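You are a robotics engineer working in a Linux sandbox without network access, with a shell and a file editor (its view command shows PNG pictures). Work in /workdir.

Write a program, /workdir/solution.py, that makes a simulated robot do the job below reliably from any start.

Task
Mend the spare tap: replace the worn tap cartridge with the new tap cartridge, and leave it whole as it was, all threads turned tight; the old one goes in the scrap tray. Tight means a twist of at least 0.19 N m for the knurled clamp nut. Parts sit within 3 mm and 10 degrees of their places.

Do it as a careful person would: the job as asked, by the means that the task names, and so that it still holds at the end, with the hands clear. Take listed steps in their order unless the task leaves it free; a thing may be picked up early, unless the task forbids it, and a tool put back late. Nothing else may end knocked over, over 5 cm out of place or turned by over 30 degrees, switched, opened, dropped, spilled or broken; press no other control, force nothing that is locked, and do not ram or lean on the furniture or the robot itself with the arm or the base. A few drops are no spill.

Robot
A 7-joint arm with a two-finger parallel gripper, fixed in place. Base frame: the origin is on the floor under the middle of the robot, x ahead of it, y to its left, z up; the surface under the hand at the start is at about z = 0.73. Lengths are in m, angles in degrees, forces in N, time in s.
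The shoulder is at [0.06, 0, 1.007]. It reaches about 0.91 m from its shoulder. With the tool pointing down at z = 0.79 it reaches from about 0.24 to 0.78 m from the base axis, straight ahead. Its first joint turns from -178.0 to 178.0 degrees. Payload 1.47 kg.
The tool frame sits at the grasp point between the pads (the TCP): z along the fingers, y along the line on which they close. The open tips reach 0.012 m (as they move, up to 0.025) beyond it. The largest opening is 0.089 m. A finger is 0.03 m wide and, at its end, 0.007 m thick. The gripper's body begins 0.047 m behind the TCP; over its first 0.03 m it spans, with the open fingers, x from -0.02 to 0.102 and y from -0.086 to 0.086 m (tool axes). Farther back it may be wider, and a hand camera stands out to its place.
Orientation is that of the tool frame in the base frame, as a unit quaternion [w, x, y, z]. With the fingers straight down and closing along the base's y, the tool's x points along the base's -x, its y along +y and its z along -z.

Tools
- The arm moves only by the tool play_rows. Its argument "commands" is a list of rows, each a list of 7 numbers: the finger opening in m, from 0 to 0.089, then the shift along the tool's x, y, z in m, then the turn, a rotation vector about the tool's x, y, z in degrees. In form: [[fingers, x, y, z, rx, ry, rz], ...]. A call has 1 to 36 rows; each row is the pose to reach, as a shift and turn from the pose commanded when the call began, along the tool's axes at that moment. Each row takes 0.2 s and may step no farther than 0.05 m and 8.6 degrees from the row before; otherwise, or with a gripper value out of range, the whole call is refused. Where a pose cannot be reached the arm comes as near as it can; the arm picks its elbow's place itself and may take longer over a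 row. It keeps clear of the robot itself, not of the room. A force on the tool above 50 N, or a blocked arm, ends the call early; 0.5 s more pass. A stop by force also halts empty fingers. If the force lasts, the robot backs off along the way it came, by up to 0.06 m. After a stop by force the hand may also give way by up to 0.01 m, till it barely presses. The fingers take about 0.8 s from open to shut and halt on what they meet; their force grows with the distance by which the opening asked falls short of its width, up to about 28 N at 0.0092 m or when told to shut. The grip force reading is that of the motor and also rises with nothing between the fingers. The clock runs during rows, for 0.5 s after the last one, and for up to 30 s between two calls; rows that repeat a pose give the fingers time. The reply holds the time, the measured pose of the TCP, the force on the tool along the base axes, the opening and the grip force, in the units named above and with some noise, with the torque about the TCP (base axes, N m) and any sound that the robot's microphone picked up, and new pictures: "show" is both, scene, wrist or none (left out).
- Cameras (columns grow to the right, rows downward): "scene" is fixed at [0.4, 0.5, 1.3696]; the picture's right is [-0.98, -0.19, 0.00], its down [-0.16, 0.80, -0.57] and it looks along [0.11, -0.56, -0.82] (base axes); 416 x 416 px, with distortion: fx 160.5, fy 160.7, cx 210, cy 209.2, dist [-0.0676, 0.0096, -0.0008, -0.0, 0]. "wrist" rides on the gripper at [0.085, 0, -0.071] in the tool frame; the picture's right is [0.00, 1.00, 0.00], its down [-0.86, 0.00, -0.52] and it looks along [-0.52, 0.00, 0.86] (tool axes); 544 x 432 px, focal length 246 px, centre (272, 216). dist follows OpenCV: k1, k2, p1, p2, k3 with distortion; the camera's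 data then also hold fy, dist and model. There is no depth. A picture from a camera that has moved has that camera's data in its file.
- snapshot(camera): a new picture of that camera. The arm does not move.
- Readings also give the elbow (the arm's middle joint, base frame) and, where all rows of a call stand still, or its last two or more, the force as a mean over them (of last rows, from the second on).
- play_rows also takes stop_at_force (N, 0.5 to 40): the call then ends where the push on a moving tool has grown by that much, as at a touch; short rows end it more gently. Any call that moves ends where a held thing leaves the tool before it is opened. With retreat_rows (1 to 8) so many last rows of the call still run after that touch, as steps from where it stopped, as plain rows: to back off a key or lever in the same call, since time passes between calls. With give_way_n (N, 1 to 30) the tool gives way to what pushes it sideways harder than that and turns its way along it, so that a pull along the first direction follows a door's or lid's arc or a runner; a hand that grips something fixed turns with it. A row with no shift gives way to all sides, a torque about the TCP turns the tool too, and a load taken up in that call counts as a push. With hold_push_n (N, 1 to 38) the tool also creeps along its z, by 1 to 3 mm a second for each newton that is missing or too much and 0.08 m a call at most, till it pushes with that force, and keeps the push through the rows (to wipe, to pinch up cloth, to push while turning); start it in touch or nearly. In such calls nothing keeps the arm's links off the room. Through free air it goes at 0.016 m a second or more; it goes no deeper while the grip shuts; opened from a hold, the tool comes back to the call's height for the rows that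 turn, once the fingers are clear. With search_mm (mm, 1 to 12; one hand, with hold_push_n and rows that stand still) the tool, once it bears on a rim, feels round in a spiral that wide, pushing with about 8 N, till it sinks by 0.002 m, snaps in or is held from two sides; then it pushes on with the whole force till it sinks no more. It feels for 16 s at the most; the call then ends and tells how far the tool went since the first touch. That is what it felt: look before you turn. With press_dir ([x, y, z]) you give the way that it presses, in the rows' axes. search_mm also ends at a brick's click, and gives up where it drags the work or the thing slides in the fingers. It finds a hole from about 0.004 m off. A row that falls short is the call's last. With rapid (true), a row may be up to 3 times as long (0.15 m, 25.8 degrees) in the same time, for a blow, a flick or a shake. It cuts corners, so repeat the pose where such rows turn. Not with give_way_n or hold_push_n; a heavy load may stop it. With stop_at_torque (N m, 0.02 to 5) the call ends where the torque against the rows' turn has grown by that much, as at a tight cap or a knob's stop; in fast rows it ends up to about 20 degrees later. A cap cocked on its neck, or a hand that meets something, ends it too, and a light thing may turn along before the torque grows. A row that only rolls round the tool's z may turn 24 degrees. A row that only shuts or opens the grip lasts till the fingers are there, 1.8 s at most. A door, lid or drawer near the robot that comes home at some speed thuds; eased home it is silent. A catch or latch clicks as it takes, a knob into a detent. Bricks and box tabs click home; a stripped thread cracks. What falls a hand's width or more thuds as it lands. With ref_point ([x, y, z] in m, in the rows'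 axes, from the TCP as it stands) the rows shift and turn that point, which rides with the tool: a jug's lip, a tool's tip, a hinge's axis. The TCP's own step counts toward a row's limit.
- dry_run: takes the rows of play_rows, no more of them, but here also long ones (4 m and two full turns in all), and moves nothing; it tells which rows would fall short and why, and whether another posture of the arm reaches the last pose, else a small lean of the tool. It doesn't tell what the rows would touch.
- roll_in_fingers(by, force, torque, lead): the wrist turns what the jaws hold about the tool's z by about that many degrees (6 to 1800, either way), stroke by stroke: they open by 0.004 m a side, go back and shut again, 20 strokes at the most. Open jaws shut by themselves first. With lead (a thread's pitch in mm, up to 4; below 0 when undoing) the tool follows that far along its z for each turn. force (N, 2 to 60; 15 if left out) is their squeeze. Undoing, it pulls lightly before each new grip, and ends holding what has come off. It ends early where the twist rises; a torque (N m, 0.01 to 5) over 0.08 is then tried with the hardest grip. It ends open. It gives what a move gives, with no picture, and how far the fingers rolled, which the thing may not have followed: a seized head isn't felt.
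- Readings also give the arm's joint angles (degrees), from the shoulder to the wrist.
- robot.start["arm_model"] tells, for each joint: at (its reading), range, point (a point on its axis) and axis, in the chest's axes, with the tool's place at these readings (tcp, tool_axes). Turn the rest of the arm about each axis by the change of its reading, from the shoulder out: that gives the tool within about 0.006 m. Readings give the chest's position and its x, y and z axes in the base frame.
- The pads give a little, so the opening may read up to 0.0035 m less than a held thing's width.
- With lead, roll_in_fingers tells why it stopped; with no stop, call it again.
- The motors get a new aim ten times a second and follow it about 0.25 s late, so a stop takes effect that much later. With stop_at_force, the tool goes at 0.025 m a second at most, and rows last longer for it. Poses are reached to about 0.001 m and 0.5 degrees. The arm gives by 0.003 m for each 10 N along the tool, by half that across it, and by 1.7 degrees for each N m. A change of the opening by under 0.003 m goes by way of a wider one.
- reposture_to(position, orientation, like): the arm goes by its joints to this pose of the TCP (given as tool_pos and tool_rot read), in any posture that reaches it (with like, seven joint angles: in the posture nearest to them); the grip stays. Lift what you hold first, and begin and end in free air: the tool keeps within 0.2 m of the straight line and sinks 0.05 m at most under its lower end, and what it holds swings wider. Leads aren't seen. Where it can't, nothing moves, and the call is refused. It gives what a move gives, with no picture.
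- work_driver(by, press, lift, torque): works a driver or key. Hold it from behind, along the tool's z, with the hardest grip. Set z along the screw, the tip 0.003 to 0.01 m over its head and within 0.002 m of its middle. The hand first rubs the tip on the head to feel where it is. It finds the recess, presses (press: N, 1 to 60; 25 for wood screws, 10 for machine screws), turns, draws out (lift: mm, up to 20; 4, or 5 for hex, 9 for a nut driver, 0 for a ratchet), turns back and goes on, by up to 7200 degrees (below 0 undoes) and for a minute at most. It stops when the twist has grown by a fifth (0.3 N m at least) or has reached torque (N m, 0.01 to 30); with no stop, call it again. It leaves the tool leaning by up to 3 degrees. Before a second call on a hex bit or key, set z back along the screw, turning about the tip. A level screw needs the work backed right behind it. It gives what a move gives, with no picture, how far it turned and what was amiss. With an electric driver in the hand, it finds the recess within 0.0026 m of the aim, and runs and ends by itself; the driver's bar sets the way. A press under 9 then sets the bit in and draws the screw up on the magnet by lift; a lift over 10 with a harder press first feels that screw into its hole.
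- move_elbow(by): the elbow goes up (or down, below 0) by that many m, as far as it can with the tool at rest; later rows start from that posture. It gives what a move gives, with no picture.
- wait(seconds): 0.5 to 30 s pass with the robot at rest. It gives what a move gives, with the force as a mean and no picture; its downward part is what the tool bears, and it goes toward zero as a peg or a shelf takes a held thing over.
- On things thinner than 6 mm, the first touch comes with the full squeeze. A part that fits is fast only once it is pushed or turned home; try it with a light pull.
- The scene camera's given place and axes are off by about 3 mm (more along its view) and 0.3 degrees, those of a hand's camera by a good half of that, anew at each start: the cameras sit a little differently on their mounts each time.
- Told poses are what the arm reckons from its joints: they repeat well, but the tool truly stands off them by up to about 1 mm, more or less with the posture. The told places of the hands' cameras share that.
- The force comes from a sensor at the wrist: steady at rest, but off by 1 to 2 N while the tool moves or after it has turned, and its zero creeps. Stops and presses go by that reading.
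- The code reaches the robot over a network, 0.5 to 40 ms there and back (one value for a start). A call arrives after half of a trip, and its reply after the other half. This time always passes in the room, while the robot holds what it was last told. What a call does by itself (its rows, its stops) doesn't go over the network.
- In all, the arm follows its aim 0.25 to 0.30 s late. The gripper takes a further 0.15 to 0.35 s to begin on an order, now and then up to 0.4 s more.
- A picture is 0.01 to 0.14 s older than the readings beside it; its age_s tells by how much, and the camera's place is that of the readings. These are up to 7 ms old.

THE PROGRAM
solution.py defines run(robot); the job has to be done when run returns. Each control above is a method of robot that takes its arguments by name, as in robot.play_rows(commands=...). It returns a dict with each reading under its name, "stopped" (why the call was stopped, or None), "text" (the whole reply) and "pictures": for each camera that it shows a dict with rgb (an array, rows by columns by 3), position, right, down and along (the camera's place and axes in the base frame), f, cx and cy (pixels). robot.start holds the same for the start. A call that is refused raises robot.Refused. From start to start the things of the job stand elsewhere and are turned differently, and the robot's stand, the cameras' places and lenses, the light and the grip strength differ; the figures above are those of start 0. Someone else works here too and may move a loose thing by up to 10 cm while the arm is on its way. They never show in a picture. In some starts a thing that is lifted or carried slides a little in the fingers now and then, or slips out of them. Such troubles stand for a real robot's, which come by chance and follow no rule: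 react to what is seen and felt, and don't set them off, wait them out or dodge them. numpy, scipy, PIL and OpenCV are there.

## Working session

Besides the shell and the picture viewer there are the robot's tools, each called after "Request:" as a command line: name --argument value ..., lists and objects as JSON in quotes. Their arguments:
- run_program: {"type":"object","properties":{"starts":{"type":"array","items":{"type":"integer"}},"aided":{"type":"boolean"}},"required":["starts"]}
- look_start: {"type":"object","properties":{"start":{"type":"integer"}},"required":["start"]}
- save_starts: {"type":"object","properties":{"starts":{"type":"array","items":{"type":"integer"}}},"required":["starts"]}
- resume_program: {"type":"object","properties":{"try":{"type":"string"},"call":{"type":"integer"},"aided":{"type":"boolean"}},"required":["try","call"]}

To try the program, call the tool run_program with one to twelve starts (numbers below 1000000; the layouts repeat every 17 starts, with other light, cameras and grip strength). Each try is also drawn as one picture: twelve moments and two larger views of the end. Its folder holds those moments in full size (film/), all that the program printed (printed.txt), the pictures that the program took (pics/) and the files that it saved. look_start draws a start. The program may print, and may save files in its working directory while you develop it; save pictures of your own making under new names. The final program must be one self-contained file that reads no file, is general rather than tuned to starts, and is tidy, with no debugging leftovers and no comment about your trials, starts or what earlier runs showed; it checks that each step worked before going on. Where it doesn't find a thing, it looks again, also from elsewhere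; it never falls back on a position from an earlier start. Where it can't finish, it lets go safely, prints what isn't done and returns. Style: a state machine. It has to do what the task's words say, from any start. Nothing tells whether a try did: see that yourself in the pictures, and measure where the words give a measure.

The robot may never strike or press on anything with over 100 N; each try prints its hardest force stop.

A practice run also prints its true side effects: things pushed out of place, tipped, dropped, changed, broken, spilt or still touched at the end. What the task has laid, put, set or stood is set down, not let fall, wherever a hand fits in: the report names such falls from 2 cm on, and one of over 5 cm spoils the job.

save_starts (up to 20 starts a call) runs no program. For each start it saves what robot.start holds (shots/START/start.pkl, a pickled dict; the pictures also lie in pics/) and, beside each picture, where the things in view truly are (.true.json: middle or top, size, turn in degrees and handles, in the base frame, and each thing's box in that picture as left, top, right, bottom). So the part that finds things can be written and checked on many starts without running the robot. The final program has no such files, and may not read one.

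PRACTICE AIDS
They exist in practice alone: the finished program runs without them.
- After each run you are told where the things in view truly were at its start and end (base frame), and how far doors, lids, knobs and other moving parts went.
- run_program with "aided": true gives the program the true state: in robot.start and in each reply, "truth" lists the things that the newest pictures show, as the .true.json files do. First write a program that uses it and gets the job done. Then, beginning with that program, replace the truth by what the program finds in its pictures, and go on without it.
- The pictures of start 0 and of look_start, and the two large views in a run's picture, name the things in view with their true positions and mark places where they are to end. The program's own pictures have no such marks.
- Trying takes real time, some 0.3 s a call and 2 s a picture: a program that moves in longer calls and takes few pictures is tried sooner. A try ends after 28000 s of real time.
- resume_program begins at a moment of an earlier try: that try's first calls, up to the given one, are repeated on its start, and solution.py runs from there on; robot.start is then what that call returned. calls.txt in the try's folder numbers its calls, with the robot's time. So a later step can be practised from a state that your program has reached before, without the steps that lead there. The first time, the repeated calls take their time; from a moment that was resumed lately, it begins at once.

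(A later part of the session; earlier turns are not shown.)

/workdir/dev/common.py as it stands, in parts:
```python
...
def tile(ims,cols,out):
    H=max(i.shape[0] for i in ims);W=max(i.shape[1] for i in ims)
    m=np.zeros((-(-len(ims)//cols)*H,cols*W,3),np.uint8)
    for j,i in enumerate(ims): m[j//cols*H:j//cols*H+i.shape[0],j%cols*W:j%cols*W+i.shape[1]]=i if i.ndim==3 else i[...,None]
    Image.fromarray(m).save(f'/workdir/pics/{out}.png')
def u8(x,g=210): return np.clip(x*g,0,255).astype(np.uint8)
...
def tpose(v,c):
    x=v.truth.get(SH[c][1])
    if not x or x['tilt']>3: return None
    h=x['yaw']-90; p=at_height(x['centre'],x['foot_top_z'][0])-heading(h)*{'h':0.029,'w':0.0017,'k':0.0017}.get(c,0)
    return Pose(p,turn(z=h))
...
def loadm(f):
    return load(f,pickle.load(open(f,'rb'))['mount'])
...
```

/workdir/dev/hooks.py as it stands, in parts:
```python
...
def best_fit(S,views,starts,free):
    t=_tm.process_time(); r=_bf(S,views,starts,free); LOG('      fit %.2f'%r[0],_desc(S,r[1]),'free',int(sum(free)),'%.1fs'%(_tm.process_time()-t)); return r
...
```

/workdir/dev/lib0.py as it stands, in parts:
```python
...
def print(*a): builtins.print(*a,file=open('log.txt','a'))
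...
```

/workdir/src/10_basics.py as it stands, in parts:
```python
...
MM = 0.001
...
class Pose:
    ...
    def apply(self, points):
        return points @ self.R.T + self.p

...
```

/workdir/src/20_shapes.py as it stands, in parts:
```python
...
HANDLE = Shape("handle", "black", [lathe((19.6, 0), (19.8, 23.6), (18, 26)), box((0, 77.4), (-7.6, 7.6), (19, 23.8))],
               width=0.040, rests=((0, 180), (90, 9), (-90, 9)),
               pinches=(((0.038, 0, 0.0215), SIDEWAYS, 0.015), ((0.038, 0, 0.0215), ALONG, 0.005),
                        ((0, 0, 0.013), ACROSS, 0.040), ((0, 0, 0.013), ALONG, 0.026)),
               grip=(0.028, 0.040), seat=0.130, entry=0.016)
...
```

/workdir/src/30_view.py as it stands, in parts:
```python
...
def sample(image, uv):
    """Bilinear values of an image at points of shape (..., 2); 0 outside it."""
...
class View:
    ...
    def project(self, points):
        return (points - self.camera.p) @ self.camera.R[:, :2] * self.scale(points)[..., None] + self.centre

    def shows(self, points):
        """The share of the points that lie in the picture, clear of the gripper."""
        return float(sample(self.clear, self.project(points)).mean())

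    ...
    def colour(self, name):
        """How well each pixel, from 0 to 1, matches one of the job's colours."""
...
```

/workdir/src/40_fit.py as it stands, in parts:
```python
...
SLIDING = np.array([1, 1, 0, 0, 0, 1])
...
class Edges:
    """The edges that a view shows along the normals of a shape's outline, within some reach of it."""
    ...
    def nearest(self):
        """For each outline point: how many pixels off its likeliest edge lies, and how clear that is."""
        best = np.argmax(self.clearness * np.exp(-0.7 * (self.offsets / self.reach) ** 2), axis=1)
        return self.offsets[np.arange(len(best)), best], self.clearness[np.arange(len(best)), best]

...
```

```bash
cd /workdir; dev/lg 019_start13 88 118 0.1; echo ...; dev/lg 019_start13 327 366 0.0
```

```text
88 grip_on_tap/reach_down/feel t150 585.5 349.9 888.2 a -180 -0 -0 F 0.4 0.1 0.5 T -0.01 w61.9 J -21 80 14 65 25
89 grip_on_tap/close_on/grip t152 585.3 350.0 888.1 a -180 -0 -0 F 0.5 -0.2 0.8 T 0.0 w40.1 J -21 80 14 65 25
== PULL_OFF handle call 89 cpu 38
90 pull_off/feel t155 585.3 349.8 908.2 a -180 -0 -0 F -0.2 0.1 -0.6 T 0.0 w40.1 J -21 78 13 67 25 heard: pop
91 pull_off/back_off t156 585.7 349.8 928.4 a -180 -0 -0 F -0.1 -0.2 -1.0 T 0.0 w40.1 J -23 75 14 71 25
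== PUT_ASIDE handle call 91 cpu 38
92 put_aside/free_place/find_place/travel t161 577.0 232.3 807.7 a 140 0 0 F -0.4 -0.3 -0.7 T -0.01 w40.1 J -29 103 20 48 50
      fit 0.63 new cartridge 534.4 113.5 764.0 yaw 81 tilt 0 | err 0.4 0.5 -0.0 yaw 21 tt 0 free 3 0.0s
94 put_aside/set_down/travel t163 577.1 232.6 783.1 a 140 0 -0 F -0.2 -0.1 -0.4 T 0.0 w40.1 J -29 104 23 45 49
95 put_aside/set_down/feel t166 577.6 232.7 758.4 a 140 0 0 F -0.2 0.1 0.5 T 0.0 w40.1 J -27 103 25 43 48 row 15: TOUCH
96 put_aside/let_go/grip t168 577.7 232.6 758.4 a 140 0 0 F 0.1 0.2 0.1 T -0.01 w61.9 J -27 103 25 43 48
97 put_aside/confirm_resting t169 577.5 231.9 803.1 a 140 0 0 F 0.3 -0.3 -0.1 T -0.01 w61.9 J -30 103 21 48 50
      fit 0.24 handle 556.4 251.1 743.1 yaw 140 tilt 0 | err 1.4 -0.9 0.1 yaw 0 tt 0 free 3 0.0s
== LOCATE handle call 98 cpu 38
99 locate/look_for/grip t170 577.4 231.8 802.9 a 140 0 0 F 0.2 -0.1 0.0 T -0.01 w88.0 J -30 103 21 48 50
100 locate/look_for/look_around/travel t174 577.9 231.7 970.1 a 84 -0 0 F 0.6 -0.1 0.3 T -0.02 w88.0 J -44 91 18 71 108
102 locate/look_for/look_around/travel/raise_elbow/reposture t175 577.2 232.5 970.0 a 84 0 -0 F 0.4 -0.2 0.1 T -0.01 w88.0 J -30 92 11 69 112
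103 locate/look_for/look_around/travel/raise_elbow/reposture t176 577.2 232.8 970.8 a 84 0 -0 F 0.1 -0.2 0.4 T -0.02 w88.0 J -14 92 4 69 116
104 locate/look_for/look_around/travel/raise_elbow/reposture t177 577.5 232.0 970.3 a 84 0 -0 F 0.3 0.3 0.3 T -0.02 w88.0 J -1 92 0 68 119
105 locate/look_for/look_around/travel t182 577.2 232.5 970.4 a -156 0 0 F 0.1 0.1 0.0 T 0.0 w88.0 J 12 92 -4 69 2
107 locate/look_for/look_around/travel t186 577.6 231.9 969.8 a -36 -0 0 F 0.5 -0.8 0.8 T -0.03 w88.0 J 27 92 -10 69 -113
      fit 0.67 handle 556.0 250.9 743.1 yaw 140 tilt 0 | err 1.0 -1.1 0.1 yaw -0 tt 0 free 3 2.1s
      fit 0.16 handle 444.6 118.4 743.1 yaw -91 tilt 180 | err -110.4 -133.6 0.1 yaw 129 tt 0 free 3 2.1s
      fit 0.27 handle 440.1 -12.1 745.4 yaw -88 tilt 90 | err -114.9 -264.1 2.4 yaw 132 tt 0 free 3 1.0s
      fit 0.16 handle 443.9 136.3 743.1 yaw 90 tilt 180 | err -111.1 -115.7 0.1 yaw -50 tt 0 free 3 1.7s
109 locate/look_for/inspect/look_around/travel t195 577.8 232.6 844.8 a -36 -0 -0 F 0.5 -0.5 0.6 T -0.02 w88.0 J 27 102 -16 52 -109
111 locate/look_for/inspect/look_around/travel t200 578.3 232.7 845.3 a -156 -0 0 F 0.0 0.1 -0.3 T 0.0 w88.0 J 7 102 -4 51 2
113 locate/look_for/inspect/look_around/travel t205 578.3 232.7 845.0 a 84 0 0 F 0.5 -0.1 -0.1 T -0.01 w88.0 J -12 102 6 51 115
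      fit 0.45 new cartridge 534.8 112.8 764.0 yaw 81 tilt 0 | err 0.8 -0.2 -0.0 yaw 21 tt 0 free 3 0.1s
      fit 0.53 scrap tray 648.2 79.0 742.1 yaw 177 tilt 0 | err 0.2 -0.0 0.1 yaw -0 tt 0 free 3 0.1s
      fit 0.56 handle 555.9 250.9 743.1 yaw 140 tilt 0 | err 0.9 -1.1 0.1 yaw 0 tt 0 free 3 2.8s
      fit 0.56 handle 555.9 250.9 743.1 yaw 140 tilt 0 | err 0.9 -1.1 0.1 yaw 0 tt 0 free 3 2.2s
      fit 0.11 handle 554.2 253.9 743.1 yaw -62 tilt 0 | err -0.8 1.9 0.1 yaw 158 tt 0 free 3 2.6s
      fit 0.28 handle 566.7 241.2 743.1 yaw 139 tilt 0 | err 11.7 -10.8 0.1 yaw -1 tt 0 free 3 2.3s
== GRIP_ON_TAP cover call 114 cpu 56
115 grip_on_tap/grip t216 578.4 232.7 845.2 a 84 0 0 F 0.2 -0.1 0.0 T -0.01 w70.9 J -12 102 6 51 115
116 grip_on_tap/travel t221 585.2 349.6 888.2 a -146 0 0 F -0.4 0.1 0.0 T 0.0 w70.9 J 10 80 -6 64 4
117 grip_on_tap/reach_down/centre_on t222 585.3 349.8 888.2 a -147 0 0 F -0.1 0.1 -0.2 T 0.0 w70.9 J 10 80 -6 64 4
118 grip_on_tap/reach_down/feel t225 585.9 350.1 847.3 a -147 0 0 F 0.5 -0.3 -0.2 T 0.0 w70.9 J 10 82 -7 59 4
...
327 check_seat/top_on_tap t658 584.9 348.5 890.7 a -146 -0 0 F 0.0 0.2 -0.5 T 0.0 w21.7 J 11 80 -7 64 4
== PICK_UP handle call 327 cpu 62
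328 pick_up/grip t660 584.8 348.8 891.4 a -146 -0 0 F -0.2 0.0 -0.4 T 0.0 w61.6 J 11 80 -7 64 4
329 pick_up/travel t664 576.5 232.7 802.9 a 125 -0 0 F 0.1 0.0 0.0 T -0.01 w61.6 J -3 104 2 45 77
      fit 0.05 handle 561.5 267.7 743.1 yaw 125 tilt 0 | err -41.5 60.7 0.1 yaw -16 tt 0 free 3 0.0s
== LOCATE handle call 330 cpu 63
331 locate/look_for/grip t665 577.2 232.7 802.9 a 125 -0 0 F -0.3 0.0 0.0 T -0.01 w88.3 J -3 104 2 45 77
332 locate/look_for/look_around/travel t668 577.6 232.1 970.4 a 84 -0 0 F 0.2 -0.3 0.5 T -0.01 w88.3 J -9 92 3 68 118
334 locate/look_for/look_around/travel t673 577.4 232.0 970.0 a -156 0 0 F -0.1 0.2 -0.2 T 0.0 w88.3 J 5 92 -2 68 1
336 locate/look_for/look_around/travel t678 577.2 232.2 970.1 a -36 -0 0 F 0.5 -0.3 1.0 T -0.03 w88.3 J 21 92 -7 69 -115
      fit 0.68 handle 603.7 206.3 743.1 yaw 141 tilt 0 | err 0.7 -0.7 0.1 yaw -0 tt 0 free 3 2.3s
      fit 0.18 handle 601.7 203.4 745.4 yaw -32 tilt 90 | err -1.3 -3.6 2.4 yaw -173 tt 0 free 3 2.0s
      fit 0.15 handle 440.7 118.6 745.4 yaw -88 tilt 90 | err -162.3 -88.4 2.4 yaw 131 tt 0 free 3 1.6s
      fit 0.26 handle 440.3 -11.8 745.4 yaw -88 tilt 90 | err -162.7 -218.8 2.4 yaw 131 tt 0 free 3 0.7s
338 locate/look_for/inspect/look_around/travel t687 625.4 188.1 844.8 a -42 0 -0 F 0.5 -0.6 0.5 T -0.03 w88.3 J 16 94 -11 55 -112
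340 locate/look_for/inspect/look_around/travel t692 625.2 188.0 844.6 a -162 -0 -0 F 0.0 0.2 -0.4 T 0.0 w88.3 J -5 94 4 54 -2
342 locate/look_for/inspect/look_around/travel t696 625.0 188.3 845.0 a 78 -0 0 F -0.1 -0.3 0.5 T -0.01 w88.3 J -26 94 17 55 109
      fit 0.41 scrap tray 649.5 79.7 742.1 yaw 177 tilt 0 | err 1.5 0.7 0.1 yaw -0 tt 0 free 3 0.1s
      fit 0.14 scrap tray 620.2 81.2 742.1 yaw -3 tilt 0 | err -27.8 2.2 0.1 yaw -180 tt 0 free 3 0.2s
      fit 0.41 scrap tray 649.5 79.7 742.1 yaw 177 tilt 0 | err 1.5 0.7 0.1 yaw -0 tt 0 free 3 0.3s
      fit 0.13 scrap tray 661.5 112.5 742.1 yaw 87 tilt 0 | err 13.5 33.5 0.1 yaw -90 tt 0 free 3 0.5s
      fit 0.07 scrap tray 722.6 85.1 742.1 yaw 14 tilt 0 | err 74.6 6.1 0.1 yaw -163 tt 0 free 3 0.5s
      fit 0.55 handle 603.7 206.2 743.1 yaw 141 tilt 0 | err 0.7 -0.8 0.1 yaw -0 tt 0 free 3 2.1s
      fit 0.12 handle 599.8 208.0 743.1 yaw -17 tilt 0 | err -3.2 1.0 0.1 yaw -158 tt 0 free 3 1.8s
      fit 0.55 handle 603.7 206.2 743.1 yaw 141 tilt 0 | err 0.7 -0.8 0.1 yaw -0 tt 0 free 3 1.8s
      fit 0.29 handle 746.8 276.8 745.4 yaw 3 tilt 90 | err 143.8 69.8 2.4 yaw -138 tt 0 free 3 1.8s
== PICK_UP handle call 343 cpu 79
344 pick_up/grip t707 625.0 188.3 845.0 a 78 -0 0 F 0.0 -0.3 0.5 T -0.01 w62.3 J -26 94 17 55 109
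345 pick_up/travel t710 625.0 188.2 803.2 a 140 -0 0 F 0.3 0.3 -0.3 T 0.01 w62.3 J -13 95 9 49 51
      fit 0.21 handle 604.0 206.4 743.1 yaw 141 tilt 0 | err 1.0 -0.6 0.1 yaw -0 tt 0 free 3 0.0s
== LOCATE handle call 346 cpu 79
347 locate/look_for/grip t712 625.0 188.3 803.2 a 140 -0 0 F 0.2 0.2 -0.3 T 0.01 w88.3 J -13 95 9 49 51
348 locate/look_for/look_around/travel t715 624.9 187.9 969.8 a 78 -0 0 F 0.3 -0.1 0.4 T -0.01 w88.3 J -27 83 12 72 112
350 locate/look_for/look_around/travel t720 624.9 187.8 969.9 a -162 0 0 F 0.2 0.2 -0.1 T 0.01 w88.3 J -7 84 3 71 -1
352 locate/look_for/look_around/travel t724 625.6 187.7 969.4 a -42 0 0 F 0.2 -0.7 0.8 T -0.02 w88.3 J 8 83 -3 71 -117
      fit 0.70 handle 603.8 206.1 743.1 yaw 141 tilt 0 | err 0.8 -0.9 0.1 yaw -0 tt 0 free 3 2.6s
      fit 0.22 handle 606.9 -134.7 745.4 yaw -127 tilt 90 | err 3.9 -341.7 2.4 yaw 92 tt 0 free 3 0.9s
      fit 0.27 handle 889.1 86.7 743.1 yaw -90 tilt 180 | err 286.1 -120.3 0.1 yaw 129 tt 0 free 3 1.6s
      fit 0.22 handle 750.1 -99.4 745.4 yaw -47 tilt 90 | err 147.1 -306.4 2.4 yaw 172 tt 0 free 3 1.0s
354 locate/look_for/inspect/look_around/travel t733 625.4 187.8 844.5 a -42 -0 -0 F 0.3 -0.6 0.8 T -0.02 w88.3 J 8 94 -5 54 -116
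356 locate/look_for/inspect/look_around/travel t738 625.2 187.9 844.1 a -162 0 -0 F -0.2 0.0 -0.1 T 0.01 w88.3 J -13 94 9 54 -5
358 locate/look_for/inspect/look_around/travel t742 625.0 187.7 844.5 a 78 -0 0 F -0.1 -0.3 0.4 T -0.01 w88.3 J -35 94 24 57 105
      fit 0.43 scrap tray 649.3 79.6 742.1 yaw 177 tilt 0 | err 1.3 0.6 0.1 yaw -0 tt 0 free 3 0.1s
      fit 0.58 handle 603.8 206.2 743.1 yaw 141 tilt 0 | err 0.8 -0.8 0.1 yaw -0 tt 0 free 3 2.0s
      fit 0.21 handle 587.0 219.9 743.1 yaw 141 tilt 0 | err -16.0 12.9 0.1 yaw -0 tt 0 free 3 1.9s
      fit 0.14 handle 603.7 202.3 745.4 yaw -35 tilt 90 | err 0.7 -4.7 2.4 yaw -176 tt 0 free 3 2.1s
      fit 0.28 handle 747.5 277.0 745.4 yaw 3 tilt 90 | err 144.5 70.0 2.4 yaw -138 tt 0 free 3 1.6s
== PICK_UP handle call 359 cpu 94
360 pick_up/grip t752 625.0 187.6 844.6 a 78 -0 0 F 0.1 -0.4 0.4 T -0.01 w62.3 J -35 94 24 57 105
361 pick_up/travel/raise_elbow/reposture t753 625.9 188.2 845.6 a 78 -0 0 F 0.0 -0.6 0.6 T -0.01 w62.3 J -23 94 15 55 110
362 pick_up/travel/raise_elbow/reposture t754 625.6 188.0 846.0 a 78 -0 0 F 0.0 -0.3 0.4 T -0.01 w62.3 J -13 94 8 54 114
363 pick_up/travel/raise_elbow/reposture t755 626.6 187.2 845.9 a 78 -0 0 F 0.1 -0.1 0.1 T -0.01 w62.3 J 0 94 0 54 120
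364 pick_up/travel t758 626.6 188.5 803.1 a 140 0 0 F 0.0 0.0 -0.1 T 0.01 w62.3 J 11 95 -8 49 63
      fit 0.21 handle 604.3 206.1 743.1 yaw 141 tilt 0 | err 1.3 -0.9 0.1 yaw -0 tt 0 free 3 0.0s
== LOCATE handle call 365 cpu 94
366 locate/look_for/grip t760 626.6 188.5 803.0 a 140 0 0 F 0.0 0.0 0.0 T 0.01 w87.6 J 11 95 -8 49 63
```

```bash
cd /workdir; dev/lg 019_start25 90 212 0.25 | grep -v look_around
```

```text
90 grip_on_tap/close_on/grip t146 435.7 300.2 888.0 a 180 -0 0 F -1.4 -2.2 0.8 T 0.01 w39.9 J -5 121 0 51 38
== PULL_OFF handle call 90 cpu 33
91 pull_off/feel t149 435.9 300.6 907.8 a 180 -0 0 F 0.0 0.1 -0.6 T -0.01 w39.9 J -5 119 0 54 38 heard: pop
92 pull_off/back_off t150 435.7 300.5 928.1 a 180 -0 0 F 0.1 -0.3 -0.6 T 0.0 w39.9 J -5 118 0 57 38
== PUT_ASIDE handle call 92 cpu 33
93 put_aside/free_place/find_place/travel t153 433.1 380.3 897.8 a -153 0 -0 F 0.5 0.2 -0.5 T 0.0 w0.0 J -4 108 1 55 17 row 12: the held thing left the tool
!! Slipped it slipped out of the fingers
== RECOVER handle call 93 cpu 34
94 recover/rest t156 431.4 380.3 896.4 a -153 -0 -0 F 0.1 -0.2 -0.5 T -0.01 w0.0 J -4 108 1 55 17
95 recover/back_off t157 430.0 380.8 905.6 a -153 -1 0 F -0.3 0.0 -0.2 T -0.01 w0.0 J -4 107 1 57 18
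== LOCATE handle call 95 cpu 34
96 locate/look_for/grip t158 429.9 380.8 904.5 a -153 -1 0 F -0.6 -0.2 0.1 T -0.01 w88.1 J -4 108 1 57 18
      fit 0.46 handle 466.1 365.7 745.5 yaw 159 tilt 90 | err 1.1 0.7 -0.5 yaw -90 tt 90 free 3 2.3s
      fit 0.33 handle 262.9 195.9 745.5 yaw 47 tilt 90 | err -202.1 -169.1 -0.5 yaw 158 tt 90 free 3 1.4s
      fit 0.27 handle 358.9 694.0 743.2 yaw 93 tilt 0 | err -106.1 329.0 -2.8 yaw -156 tt 90 free 3 1.0s
      fit 0.44 new cartridge 460.9 117.1 764.1 yaw -99 tilt 0 | err -0.1 -1.9 0.1 yaw -149 tt 0 free 3 0.1s
      fit 0.45 handle 466.3 366.0 745.5 yaw 159 tilt 90 | err 1.3 1.0 -0.5 yaw -90 tt 90 free 3 2.0s
      fit 0.45 handle 466.3 366.0 745.5 yaw 159 tilt 90 | err 1.3 1.0 -0.5 yaw -90 tt 90 free 3 1.9s
      fit 0.45 handle 466.3 366.0 745.5 yaw 159 tilt 90 | err 1.3 1.0 -0.5 yaw -90 tt 90 free 3 2.0s
      fit 0.26 handle 474.4 362.1 745.5 yaw 159 tilt 90 | err 9.4 -2.9 -0.5 yaw -90 tt 90 free 3 2.3s
== STAND_UP handle call 108 cpu 50
109 stand_up/pinch/grip t201 491.6 355.6 893.3 a 99 0 0 F -0.2 -0.3 -0.4 T -0.01 w14.8 J -33 101 15 59 109
110 stand_up/pinch/travel t204 441.3 366.4 808.7 a 159 40 1 F -0.6 0.4 0.9 T -0.01 w14.8 J -42 122 -38 32 111
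      fit 0.43 handle 464.3 366.7 745.5 yaw 159 tilt 90 | err -0.7 1.7 -0.5 yaw -90 tt 90 free 3 0.0s
112 stand_up/pinch/reach_down/centre_on t205 442.2 365.7 808.9 a 159 40 1 F -0.6 0.1 0.6 T 0.01 w14.8 J -42 122 -38 32 111
113 stand_up/pinch/reach_down/centre_on t206 442.1 365.8 808.8 a 159 40 1 F -0.7 0.3 0.3 T -0.01 w14.8 J -42 122 -38 32 111
114 stand_up/pinch/reach_down/centre_on t207 443.6 366.4 808.9 a 159 40 1 F -0.8 0.3 0.5 T 0.0 w14.8 J -42 122 -38 32 111
115 stand_up/pinch/reach_down/centre_on t207 443.0 365.3 808.7 a 159 40 1 F -0.2 0.4 0.7 T -0.03 w14.8 J -42 122 -38 32 111
116 stand_up/pinch/reach_down/feel t211 442.5 366.1 763.7 a 159 40 1 F -0.1 0.1 0.2 T 0.0 w14.8 J -40 121 -37 27 114 row 13: TOUCH
117 stand_up/pinch/reach_down t212 442.8 366.0 765.0 a 159 40 1 F 0.1 -0.4 0.0 T 0.03 w14.8 J -41 121 -37 27 114
118 stand_up/pinch/close_on/grip t213 442.8 366.0 764.9 a 159 40 1 F 0.0 0.0 0.0 T 0.01 w6.0 J -41 121 -37 27 114
119 stand_up/put_right/tip_over/free_place/find_place/travel/raise_elbow/reposture t218 442.5 366.2 764.9 a 159 40 1 F -0.5 -0.1 -0.3 T 0.03 w6.0 J -32 120 -47 31 120
120 stand_up/put_right/tip_over/free_place/find_place/travel/raise_elbow/reposture t219 442.5 365.6 765.0 a 159 40 1 F -0.1 -0.5 1.0 T 0.02 w6.0 J -21 120 -54 35 125
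121 stand_up/put_right/tip_over/free_place/find_place/travel/raise_elbow/reposture t220 442.5 365.8 765.1 a 159 40 1 F 0.1 -0.6 0.2 T 0.04 w6.0 J -11 119 -60 39 128
122 stand_up/put_right/tip_over/free_place/find_place/travel/raise_elbow/reposture t221 442.5 366.0 765.1 a 159 40 1 F -0.2 0.0 0.8 T 0.01 w6.0 J -1 118 -65 42 130
123 stand_up/put_right/tip_over/free_place/find_place/travel t225 402.2 410.8 844.0 a -161 -0 0 F 0.2 -0.7 -0.5 T 0.0 w0.0 J 20 111 -10 48 38 row 15: the held thing left the tool
!! Slipped it slipped out of the fingers
== RECOVER handle call 123 cpu 55
124 recover/rest t227 402.2 410.8 844.0 a -161 -0 0 F 0.2 -0.8 -0.8 T 0.01 w0.0 J 20 111 -10 48 38
125 recover/back_off t228 402.2 411.1 854.0 a -161 0 0 F 0.0 -0.4 -0.9 T 0.01 w0.0 J 20 110 -9 49 38
== LOCATE handle call 125 cpu 55
126 locate/look_for/grip t230 402.0 410.6 854.5 a -161 0 0 F -0.2 -0.4 -0.7 T 0.01 w88.4 J 20 110 -9 50 38
      fit 0.58 handle 373.9 376.8 743.2 yaw 158 tilt 180 | err 1.9 0.8 0.2 yaw 180 tt 180 free 3 1.7s
      fit 0.42 handle 668.1 365.9 743.2 yaw 131 tilt 0 | err 296.1 -10.1 0.2 yaw 153 tt 180 free 3 0.7s
      fit 0.52 handle 373.5 376.4 743.2 yaw 158 tilt 180 | err 1.5 0.4 0.2 yaw 180 tt 180 free 3 1.7s
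      fit 0.38 handle 375.8 375.5 743.2 yaw 158 tilt 180 | err 3.8 -0.5 0.2 yaw 180 tt 180 free 3 2.3s
      fit 0.52 handle 373.5 376.4 743.2 yaw 158 tilt 180 | err 1.5 0.4 0.2 yaw 180 tt 180 free 3 2.5s
      fit 0.27 handle 385.1 370.6 743.2 yaw 156 tilt 180 | err 13.1 -5.4 0.2 yaw 178 tt 180 free 3 2.6s
      fit 0.52 handle 373.4 376.4 743.3 yaw 158 tilt 179 | err 1.4 0.4 0.3 yaw 180 tt 180 free 6 7.6s
== STAND_UP handle call 138 cpu 77
139 stand_up/pinch/grip t277 400.1 366.0 845.2 a 107 0 0 F 0.1 -0.4 -0.8 T 0.0 w36.7 J 9 119 -3 45 122
140 stand_up/pinch/travel t283 366.8 379.2 811.2 a -83 -24 0 F 0.3 -0.9 -1.8 T -0.02 w36.7 J 28 103 -30 71 -20
141 stand_up/pinch/travel t286 354.6 383.7 811.0 a -22 -32 -0 F -0.1 -1.0 -1.9 T 0.07 w36.7 J 32 124 -58 52 -51
      fit 0.48 handle 372.7 376.7 743.2 yaw 158 tilt 180 | err 0.7 0.7 0.2 yaw 180 tt 180 free 3 0.0s
143 stand_up/pinch/reach_down/centre_on t287 355.4 383.6 810.9 a -22 -32 -0 F 0.0 -0.9 -1.7 T 0.06 w36.7 J 32 124 -58 52 -51
144 stand_up/pinch/reach_down/feel t290 355.5 383.7 760.5 a -22 -32 -0 F 0.1 -0.1 -0.2 T 0.01 w36.7 J 29 123 -66 50 -44
145 stand_up/pinch/close_on/grip t291 355.6 383.8 760.6 a -22 -32 -0 F 0.1 -0.2 -0.1 T 0.03 w16.0 J 29 123 -66 50 -44
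146 stand_up/put_right/upend/free_place/find_place/travel t320 367.3 449.2 803.5 a -167 -9 0 F 0.5 0.7 1.5 T 0.03 w0.0 J 19 102 -5 54 44 row 27: the held thing left the tool
!! Slipped it slipped out of the fingers
== RECOVER handle call 146 cpu 100
147 recover/rest t322 367.3 449.5 803.6 a -167 -9 0 F 0.4 0.5 0.3 T 0.02 w0.0 J 19 101 -5 54 44
148 recover/back_off t323 366.7 449.2 813.7 a -167 -9 0 F -0.1 0.4 0.1 T 0.03 w0.0 J 19 101 -5 55 44
== LOCATE handle call 148 cpu 100
149 locate/look_for/grip t325 366.7 449.7 814.2 a -167 -9 0 F 0.1 0.0 0.7 T 0.01 w87.6 J 19 101 -5 55 44
      fit 0.47 handle 368.7 442.8 743.2 yaw 38 tilt 180 | err 1.7 0.8 0.2 yaw 179 tt 180 free 3 2.3s
      fit 0.29 handle 205.4 186.5 743.2 yaw -91 tilt 0 | err -161.6 -255.5 0.2 yaw 50 tt 180 free 3 0.9s
      fit 0.49 handle 680.4 331.3 743.2 yaw -23 tilt 180 | err 313.4 -110.7 0.2 yaw 118 tt 180 free 3 0.6s
164 locate/travel/raise_elbow/reposture t372 624.4 331.7 1044.6 a 90 0 0 F 0.0 0.3 0.5 T -0.01 w87.6 J -17 33 13 99 116
165 locate/travel/raise_elbow/reposture t373 624.7 330.6 1045.3 a 90 0 0 F -0.1 0.6 0.6 T 0.0 w87.6 J 0 35 0 97 120
166 locate/travel t378 435.7 300.9 956.0 a -141 0 0 F 0.1 0.6 0.9 T 0.01 w87.6 J 16 115 0 61 0
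167 locate/top_on_tap/grip t380 435.9 300.9 956.1 a -141 0 -0 F 0.5 0.7 0.6 T 0.01 w0.0 J 16 115 0 61 0
168 locate/top_on_tap/feel t381 435.6 300.7 945.3 a -141 -0 -0 F -0.3 -0.5 0.1 T 0.0 w0.0 J 16 116 -1 60 0
169 locate/top_on_tap/feel t389 436.0 300.7 910.4 a -141 0 -0 F 0.3 0.2 -0.2 T 0.0 w0.0 J 16 119 -2 54 1
170 locate/top_on_tap/feel t392 436.1 300.8 900.6 a -141 0 -0 F 0.0 -0.1 0.6 T -0.01 w0.0 J 16 120 -2 53 1 row 12: TOUCH
171 locate/top_on_tap t393 435.4 300.4 913.0 a -141 0 -0 F -0.3 0.0 0.2 T -0.01 w0.0 J 16 119 -1 54 1
172 locate/back_off t393 434.8 300.4 922.7 a -141 0 -0 F -0.4 -0.3 -0.2 T -0.01 w0.0 J 16 118 -1 56 1
173 locate/look_along_bench/<genexpr>/look_for/grip t395 435.2 300.3 922.9 a -141 0 -0 F -0.3 0.0 0.1 T -0.01 w88.4 J 16 118 -1 56 1
      fit 0.51 handle 369.1 440.3 743.2 yaw 38 tilt 180 | err 2.1 -1.7 0.2 yaw 179 tt 180 free 3 1.4s
      fit 0.27 handle 174.5 200.3 745.5 yaw 176 tilt 90 | err -192.5 -241.7 2.5 yaw -43 tt 180 free 3 1.4s
      fit 0.43 handle 367.8 443.0 743.2 yaw 39 tilt 180 | err 0.8 1.0 0.2 yaw 180 tt 180 free 3 2.7s
== STAND_UP handle call 185 cpu 135
186 stand_up/pinch/grip t440 345.9 421.7 845.6 a 116 0 0 F -0.5 0.0 -0.3 T 0.0 w36.7 J -32 117 13 47 110
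187 stand_up/pinch/travel t445 382.5 454.5 810.8 a -142 -32 0 F -0.3 -0.6 -0.6 T -0.03 w36.7 J -8 56 12 98 9
      fit 0.41 handle 369.9 444.1 743.2 yaw 39 tilt 180 | err 2.9 2.1 0.2 yaw -180 tt 180 free 3 0.0s
189 stand_up/pinch/reach_down/centre_on t446 382.6 455.2 810.4 a -142 -32 0 F -0.5 -0.3 -0.6 T 0.01 w36.7 J -8 55 12 98 9
190 stand_up/pinch/reach_down/centre_on t446 382.6 455.3 810.5 a -142 -32 0 F -0.7 -0.2 -0.4 T 0.02 w36.7 J -8 55 12 98 9
191 stand_up/pinch/reach_down/centre_on t447 383.6 454.8 810.4 a -142 -32 0 F -0.5 0.1 -0.9 T 0.03 w36.7 J -8 55 12 99 9
192 stand_up/pinch/reach_down/centre_on t448 383.5 454.9 810.4 a -142 -32 0 F -0.7 0.2 -0.9 T 0.05 w36.7 J -8 55 12 99 9
193 stand_up/pinch/reach_down/feel t451 383.3 455.7 761.0 a -142 -32 0 F 0.4 -0.3 0.2 T -0.03 w36.7 J -7 56 12 94 8
194 stand_up/pinch/close_on/grip t452 383.2 455.8 761.1 a -141 -32 0 F 0.3 -0.2 0.8 T -0.05 w16.0 J -7 56 12 94 8
195 stand_up/put_right/upend/free_place/find_place/travel t472 372.3 474.6 841.3 a 139 0 0 F 0.7 0.3 0.4 T -0.01 w16.0 J -28 102 17 52 86
197 stand_up/put_right/upend/set_down/travel t474 352.5 492.3 823.6 a 139 58 0 F 0.6 -0.1 1.1 T -0.05 w16.0 J -44 77 -13 78 118
198 stand_up/put_right/upend/set_down/feel t478 352.9 491.6 800.9 a 138 58 -0 F -0.1 0.8 0.5 T -0.03 w16.0 J -43 76 -13 76 119 row 14: TOUCH
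199 stand_up/put_right/upend/let_go/grip t479 352.9 491.6 800.9 a 138 58 -0 F -0.3 0.1 0.0 T 0.02 w24.0 J -43 76 -13 76 119
200 stand_up/put_right/upend t484 380.5 467.5 808.8 a 139 -32 0 F 0.4 0.2 -1.9 T 0.05 w24.0 J -12 101 46 58 56
201 stand_up/put_right/upend/close_on/grip t485 380.7 467.5 809.0 a 139 -32 0 F 0.6 -0.1 -1.9 T 0.02 w16.0 J -12 101 46 58 56
202 stand_up/put_right/upend/set_down/travel t489 345.6 500.0 786.9 a 139 58 0 F 0.0 0.1 -0.5 T 0.0 w16.0 J -38 73 -16 78 122
203 stand_up/put_right/upend/set_down/feel t493 345.7 500.6 757.0 a 139 58 0 F 0.1 -0.1 0.5 T -0.04 w16.0 J -37 71 -15 77 124 row 18: TOUCH
204 stand_up/put_right/upend/let_go/grip t494 345.7 500.6 757.0 a 139 58 0 F 0.2 0.1 -0.1 T -0.03 w38.1 J -37 71 -15 77 124
205 stand_up/confirm_resting t496 345.1 500.1 801.5 a 139 58 0 F -0.2 0.3 -0.5 T -0.01 w38.1 J -38 73 -17 79 121
      fit 0.52 handle 368.7 481.3 743.2 yaw 139 tilt 0 | err 0.7 1.3 0.2 yaw 0 tt 0 free 3 0.0s
== GRIP_ON_TAP cover call 206 cpu 151
207 grip_on_tap/grip t497 345.0 500.3 802.4 a 139 58 0 F 0.0 0.2 -0.7 T -0.03 w70.7 J -38 73 -17 79 121
208 grip_on_tap/travel/raise_elbow/reposture t498 345.6 500.3 801.8 a 139 58 0 F 0.1 0.2 -0.2 T -0.04 w70.7 J -27 73 -27 82 127
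209 grip_on_tap/travel/raise_elbow/reposture t499 345.7 500.6 802.6 a 139 58 0 F -0.1 0.0 -0.1 T 0.0 w70.7 J -13 72 -37 86 132
210 grip_on_tap/travel/raise_elbow/reposture t500 345.3 500.6 802.2 a 140 58 1 F 0.1 -0.2 -0.2 T 0.0 w70.7 J -1 71 -46 90 135
211 grip_on_tap/travel t506 435.5 301.3 888.9 a -141 0 0 F 0.4 0.2 -1.1 T 0.01 w70.7 J -1 121 0 51 0
212 grip_on_tap/reach_down/centre_on t507 435.8 300.9 888.6 a -141 0 0 F 0.6 -0.1 -1.3 T 0.0 w70.7 J -1 121 0 50 0
```

```bash
cd /workdir/dev; cat > /tmp/a.py <<'EOF'
from common import *
ims=[]
for f in ['019_start13/v346','019_start13/v098','019_start14/v096']:
    fs=glob.glob('/workdir/runs/'+f+'.pkl')
    if not fs: print('no',f); continue
    v=loadm(fs[0]); P=tpose(v,'h')
    if P is None: continue
    s,P=best_fit(HANDLE,[v],[P],SLIDING)
    body=P.apply(HANDLE.filling); e=Edges(HANDLE,P,v,1.5*MM); o,c=e.nearest()
    print(f,s,'met',(c*np.exp(-(1.7*o/e.reach)**2)).mean(),'fill',sample(v.colour('black'),v.project(body)).mean()/v.shows(body))
    ims+= [u8(v.rgb),u8(v.colour('black'),255)]
tile(ims,2,'a')
EOF
PYTHONPATH=. python /tmp/a.py; grep -h -A1 "confirm_resting PIC\|pick_up PIC\|confirm_resting/look PIC\|pick_up/look PIC" ../runs/019_*/log.txt | grep fit | awk '{print $3,$2}' | sort | awk '{a[$1]=a[$1]" "$2}END{for(k in a)print k,a[k]}'
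```

```text
new  0.36 0.46 0.48 0.48 0.52 0.52 0.54 0.58 0.61 0.62
worn  0.48 0.51 0.51 0.52 0.54 0.54 0.56 0.58 0.58 0.61
clamp  0.49 0.52 0.53 0.54 0.55 0.58 0.59 0.59 0.62 0.67 0.67 0.67 0.68 0.69 0.70 0.70 0.71 0.72 0.72 0.73
handle  0.05 0.21 0.21 0.21 0.22 0.22 0.22 0.22 0.22 0.22 0.22 0.22 0.22 0.22 0.22 0.23 0.23 0.23 0.23 0.23 0.24 0.26 0.26 0.27 0.30 0.48 0.52 0.54 0.58 0.63 0.65 0.66 0.68 0.69 0.70 0.72 0.73 0.73 0.75
cover  0.02 0.54 0.54 0.56 0.58 0.59 0.59 0.63 0.66 0.67 0.67 0.67 0.67 0.67 0.69 0.69 0.70 0.70 0.72 0.73 0.77Traceback (most recent call last):
  File "/tmp/a.py", line 1, in <module>
    from common import *
  File "/workdir/dev/common.py", line 2, in <module>
    exec(''.join(open(f).read() for f in sorted(glob.glob('/workdir/src/*.py'))))
    ~~~~^^^^^^^^^^^^^^^^^^^^^^^^^^^^^^^^^^^^^^^^^^^^^^^^^^^^^^^^^^^^^^^^^^^^^^^^^
  File "<string>", line 11, in <module>
ModuleNotFoundError: No module named 'cv2'
```

View /workdir/pics/a.png

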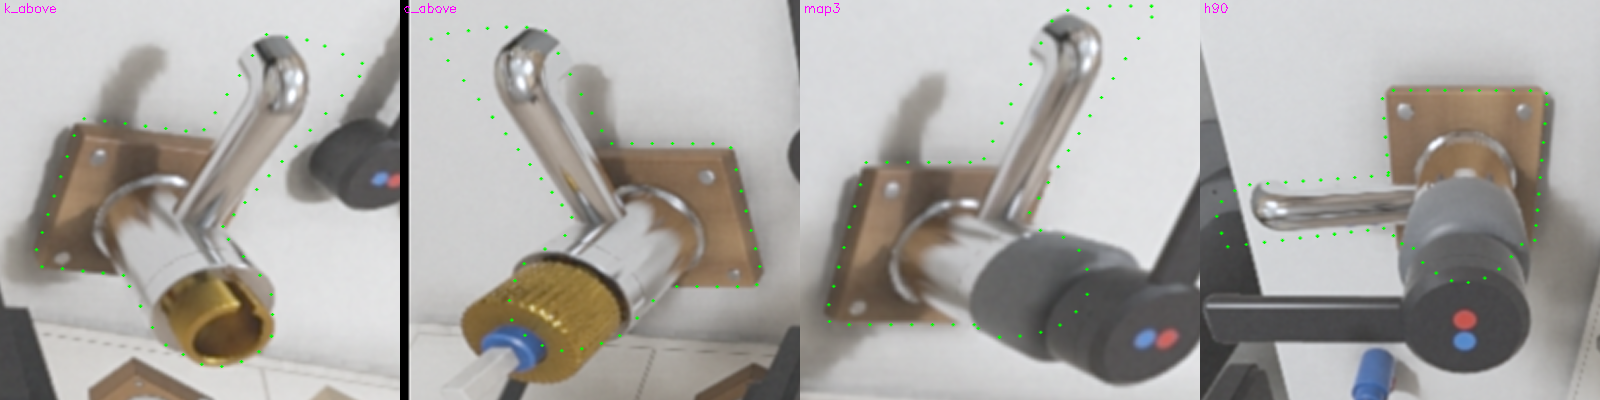

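```bash
cd /workdir/dev; cat > /workdir/dev/py <<'EOF'
#!/bin/bash
cd /workdir/dev; PYTHONPATH=/workdir/dev:$PYTHONPATH python "$@"
EOF
chmod +x py; ./py /tmp/a.py
```

```text
019_start13/v346 0.2137691463108605 met 0.5142386678897646 fill 0.11570025
019_start13/v098 0.23823945356644496 met 0.5587098318041085 fill 0.12641
019_start14/v096 0.720942955811451 met 0.720942955811451 fill 0.903789
```

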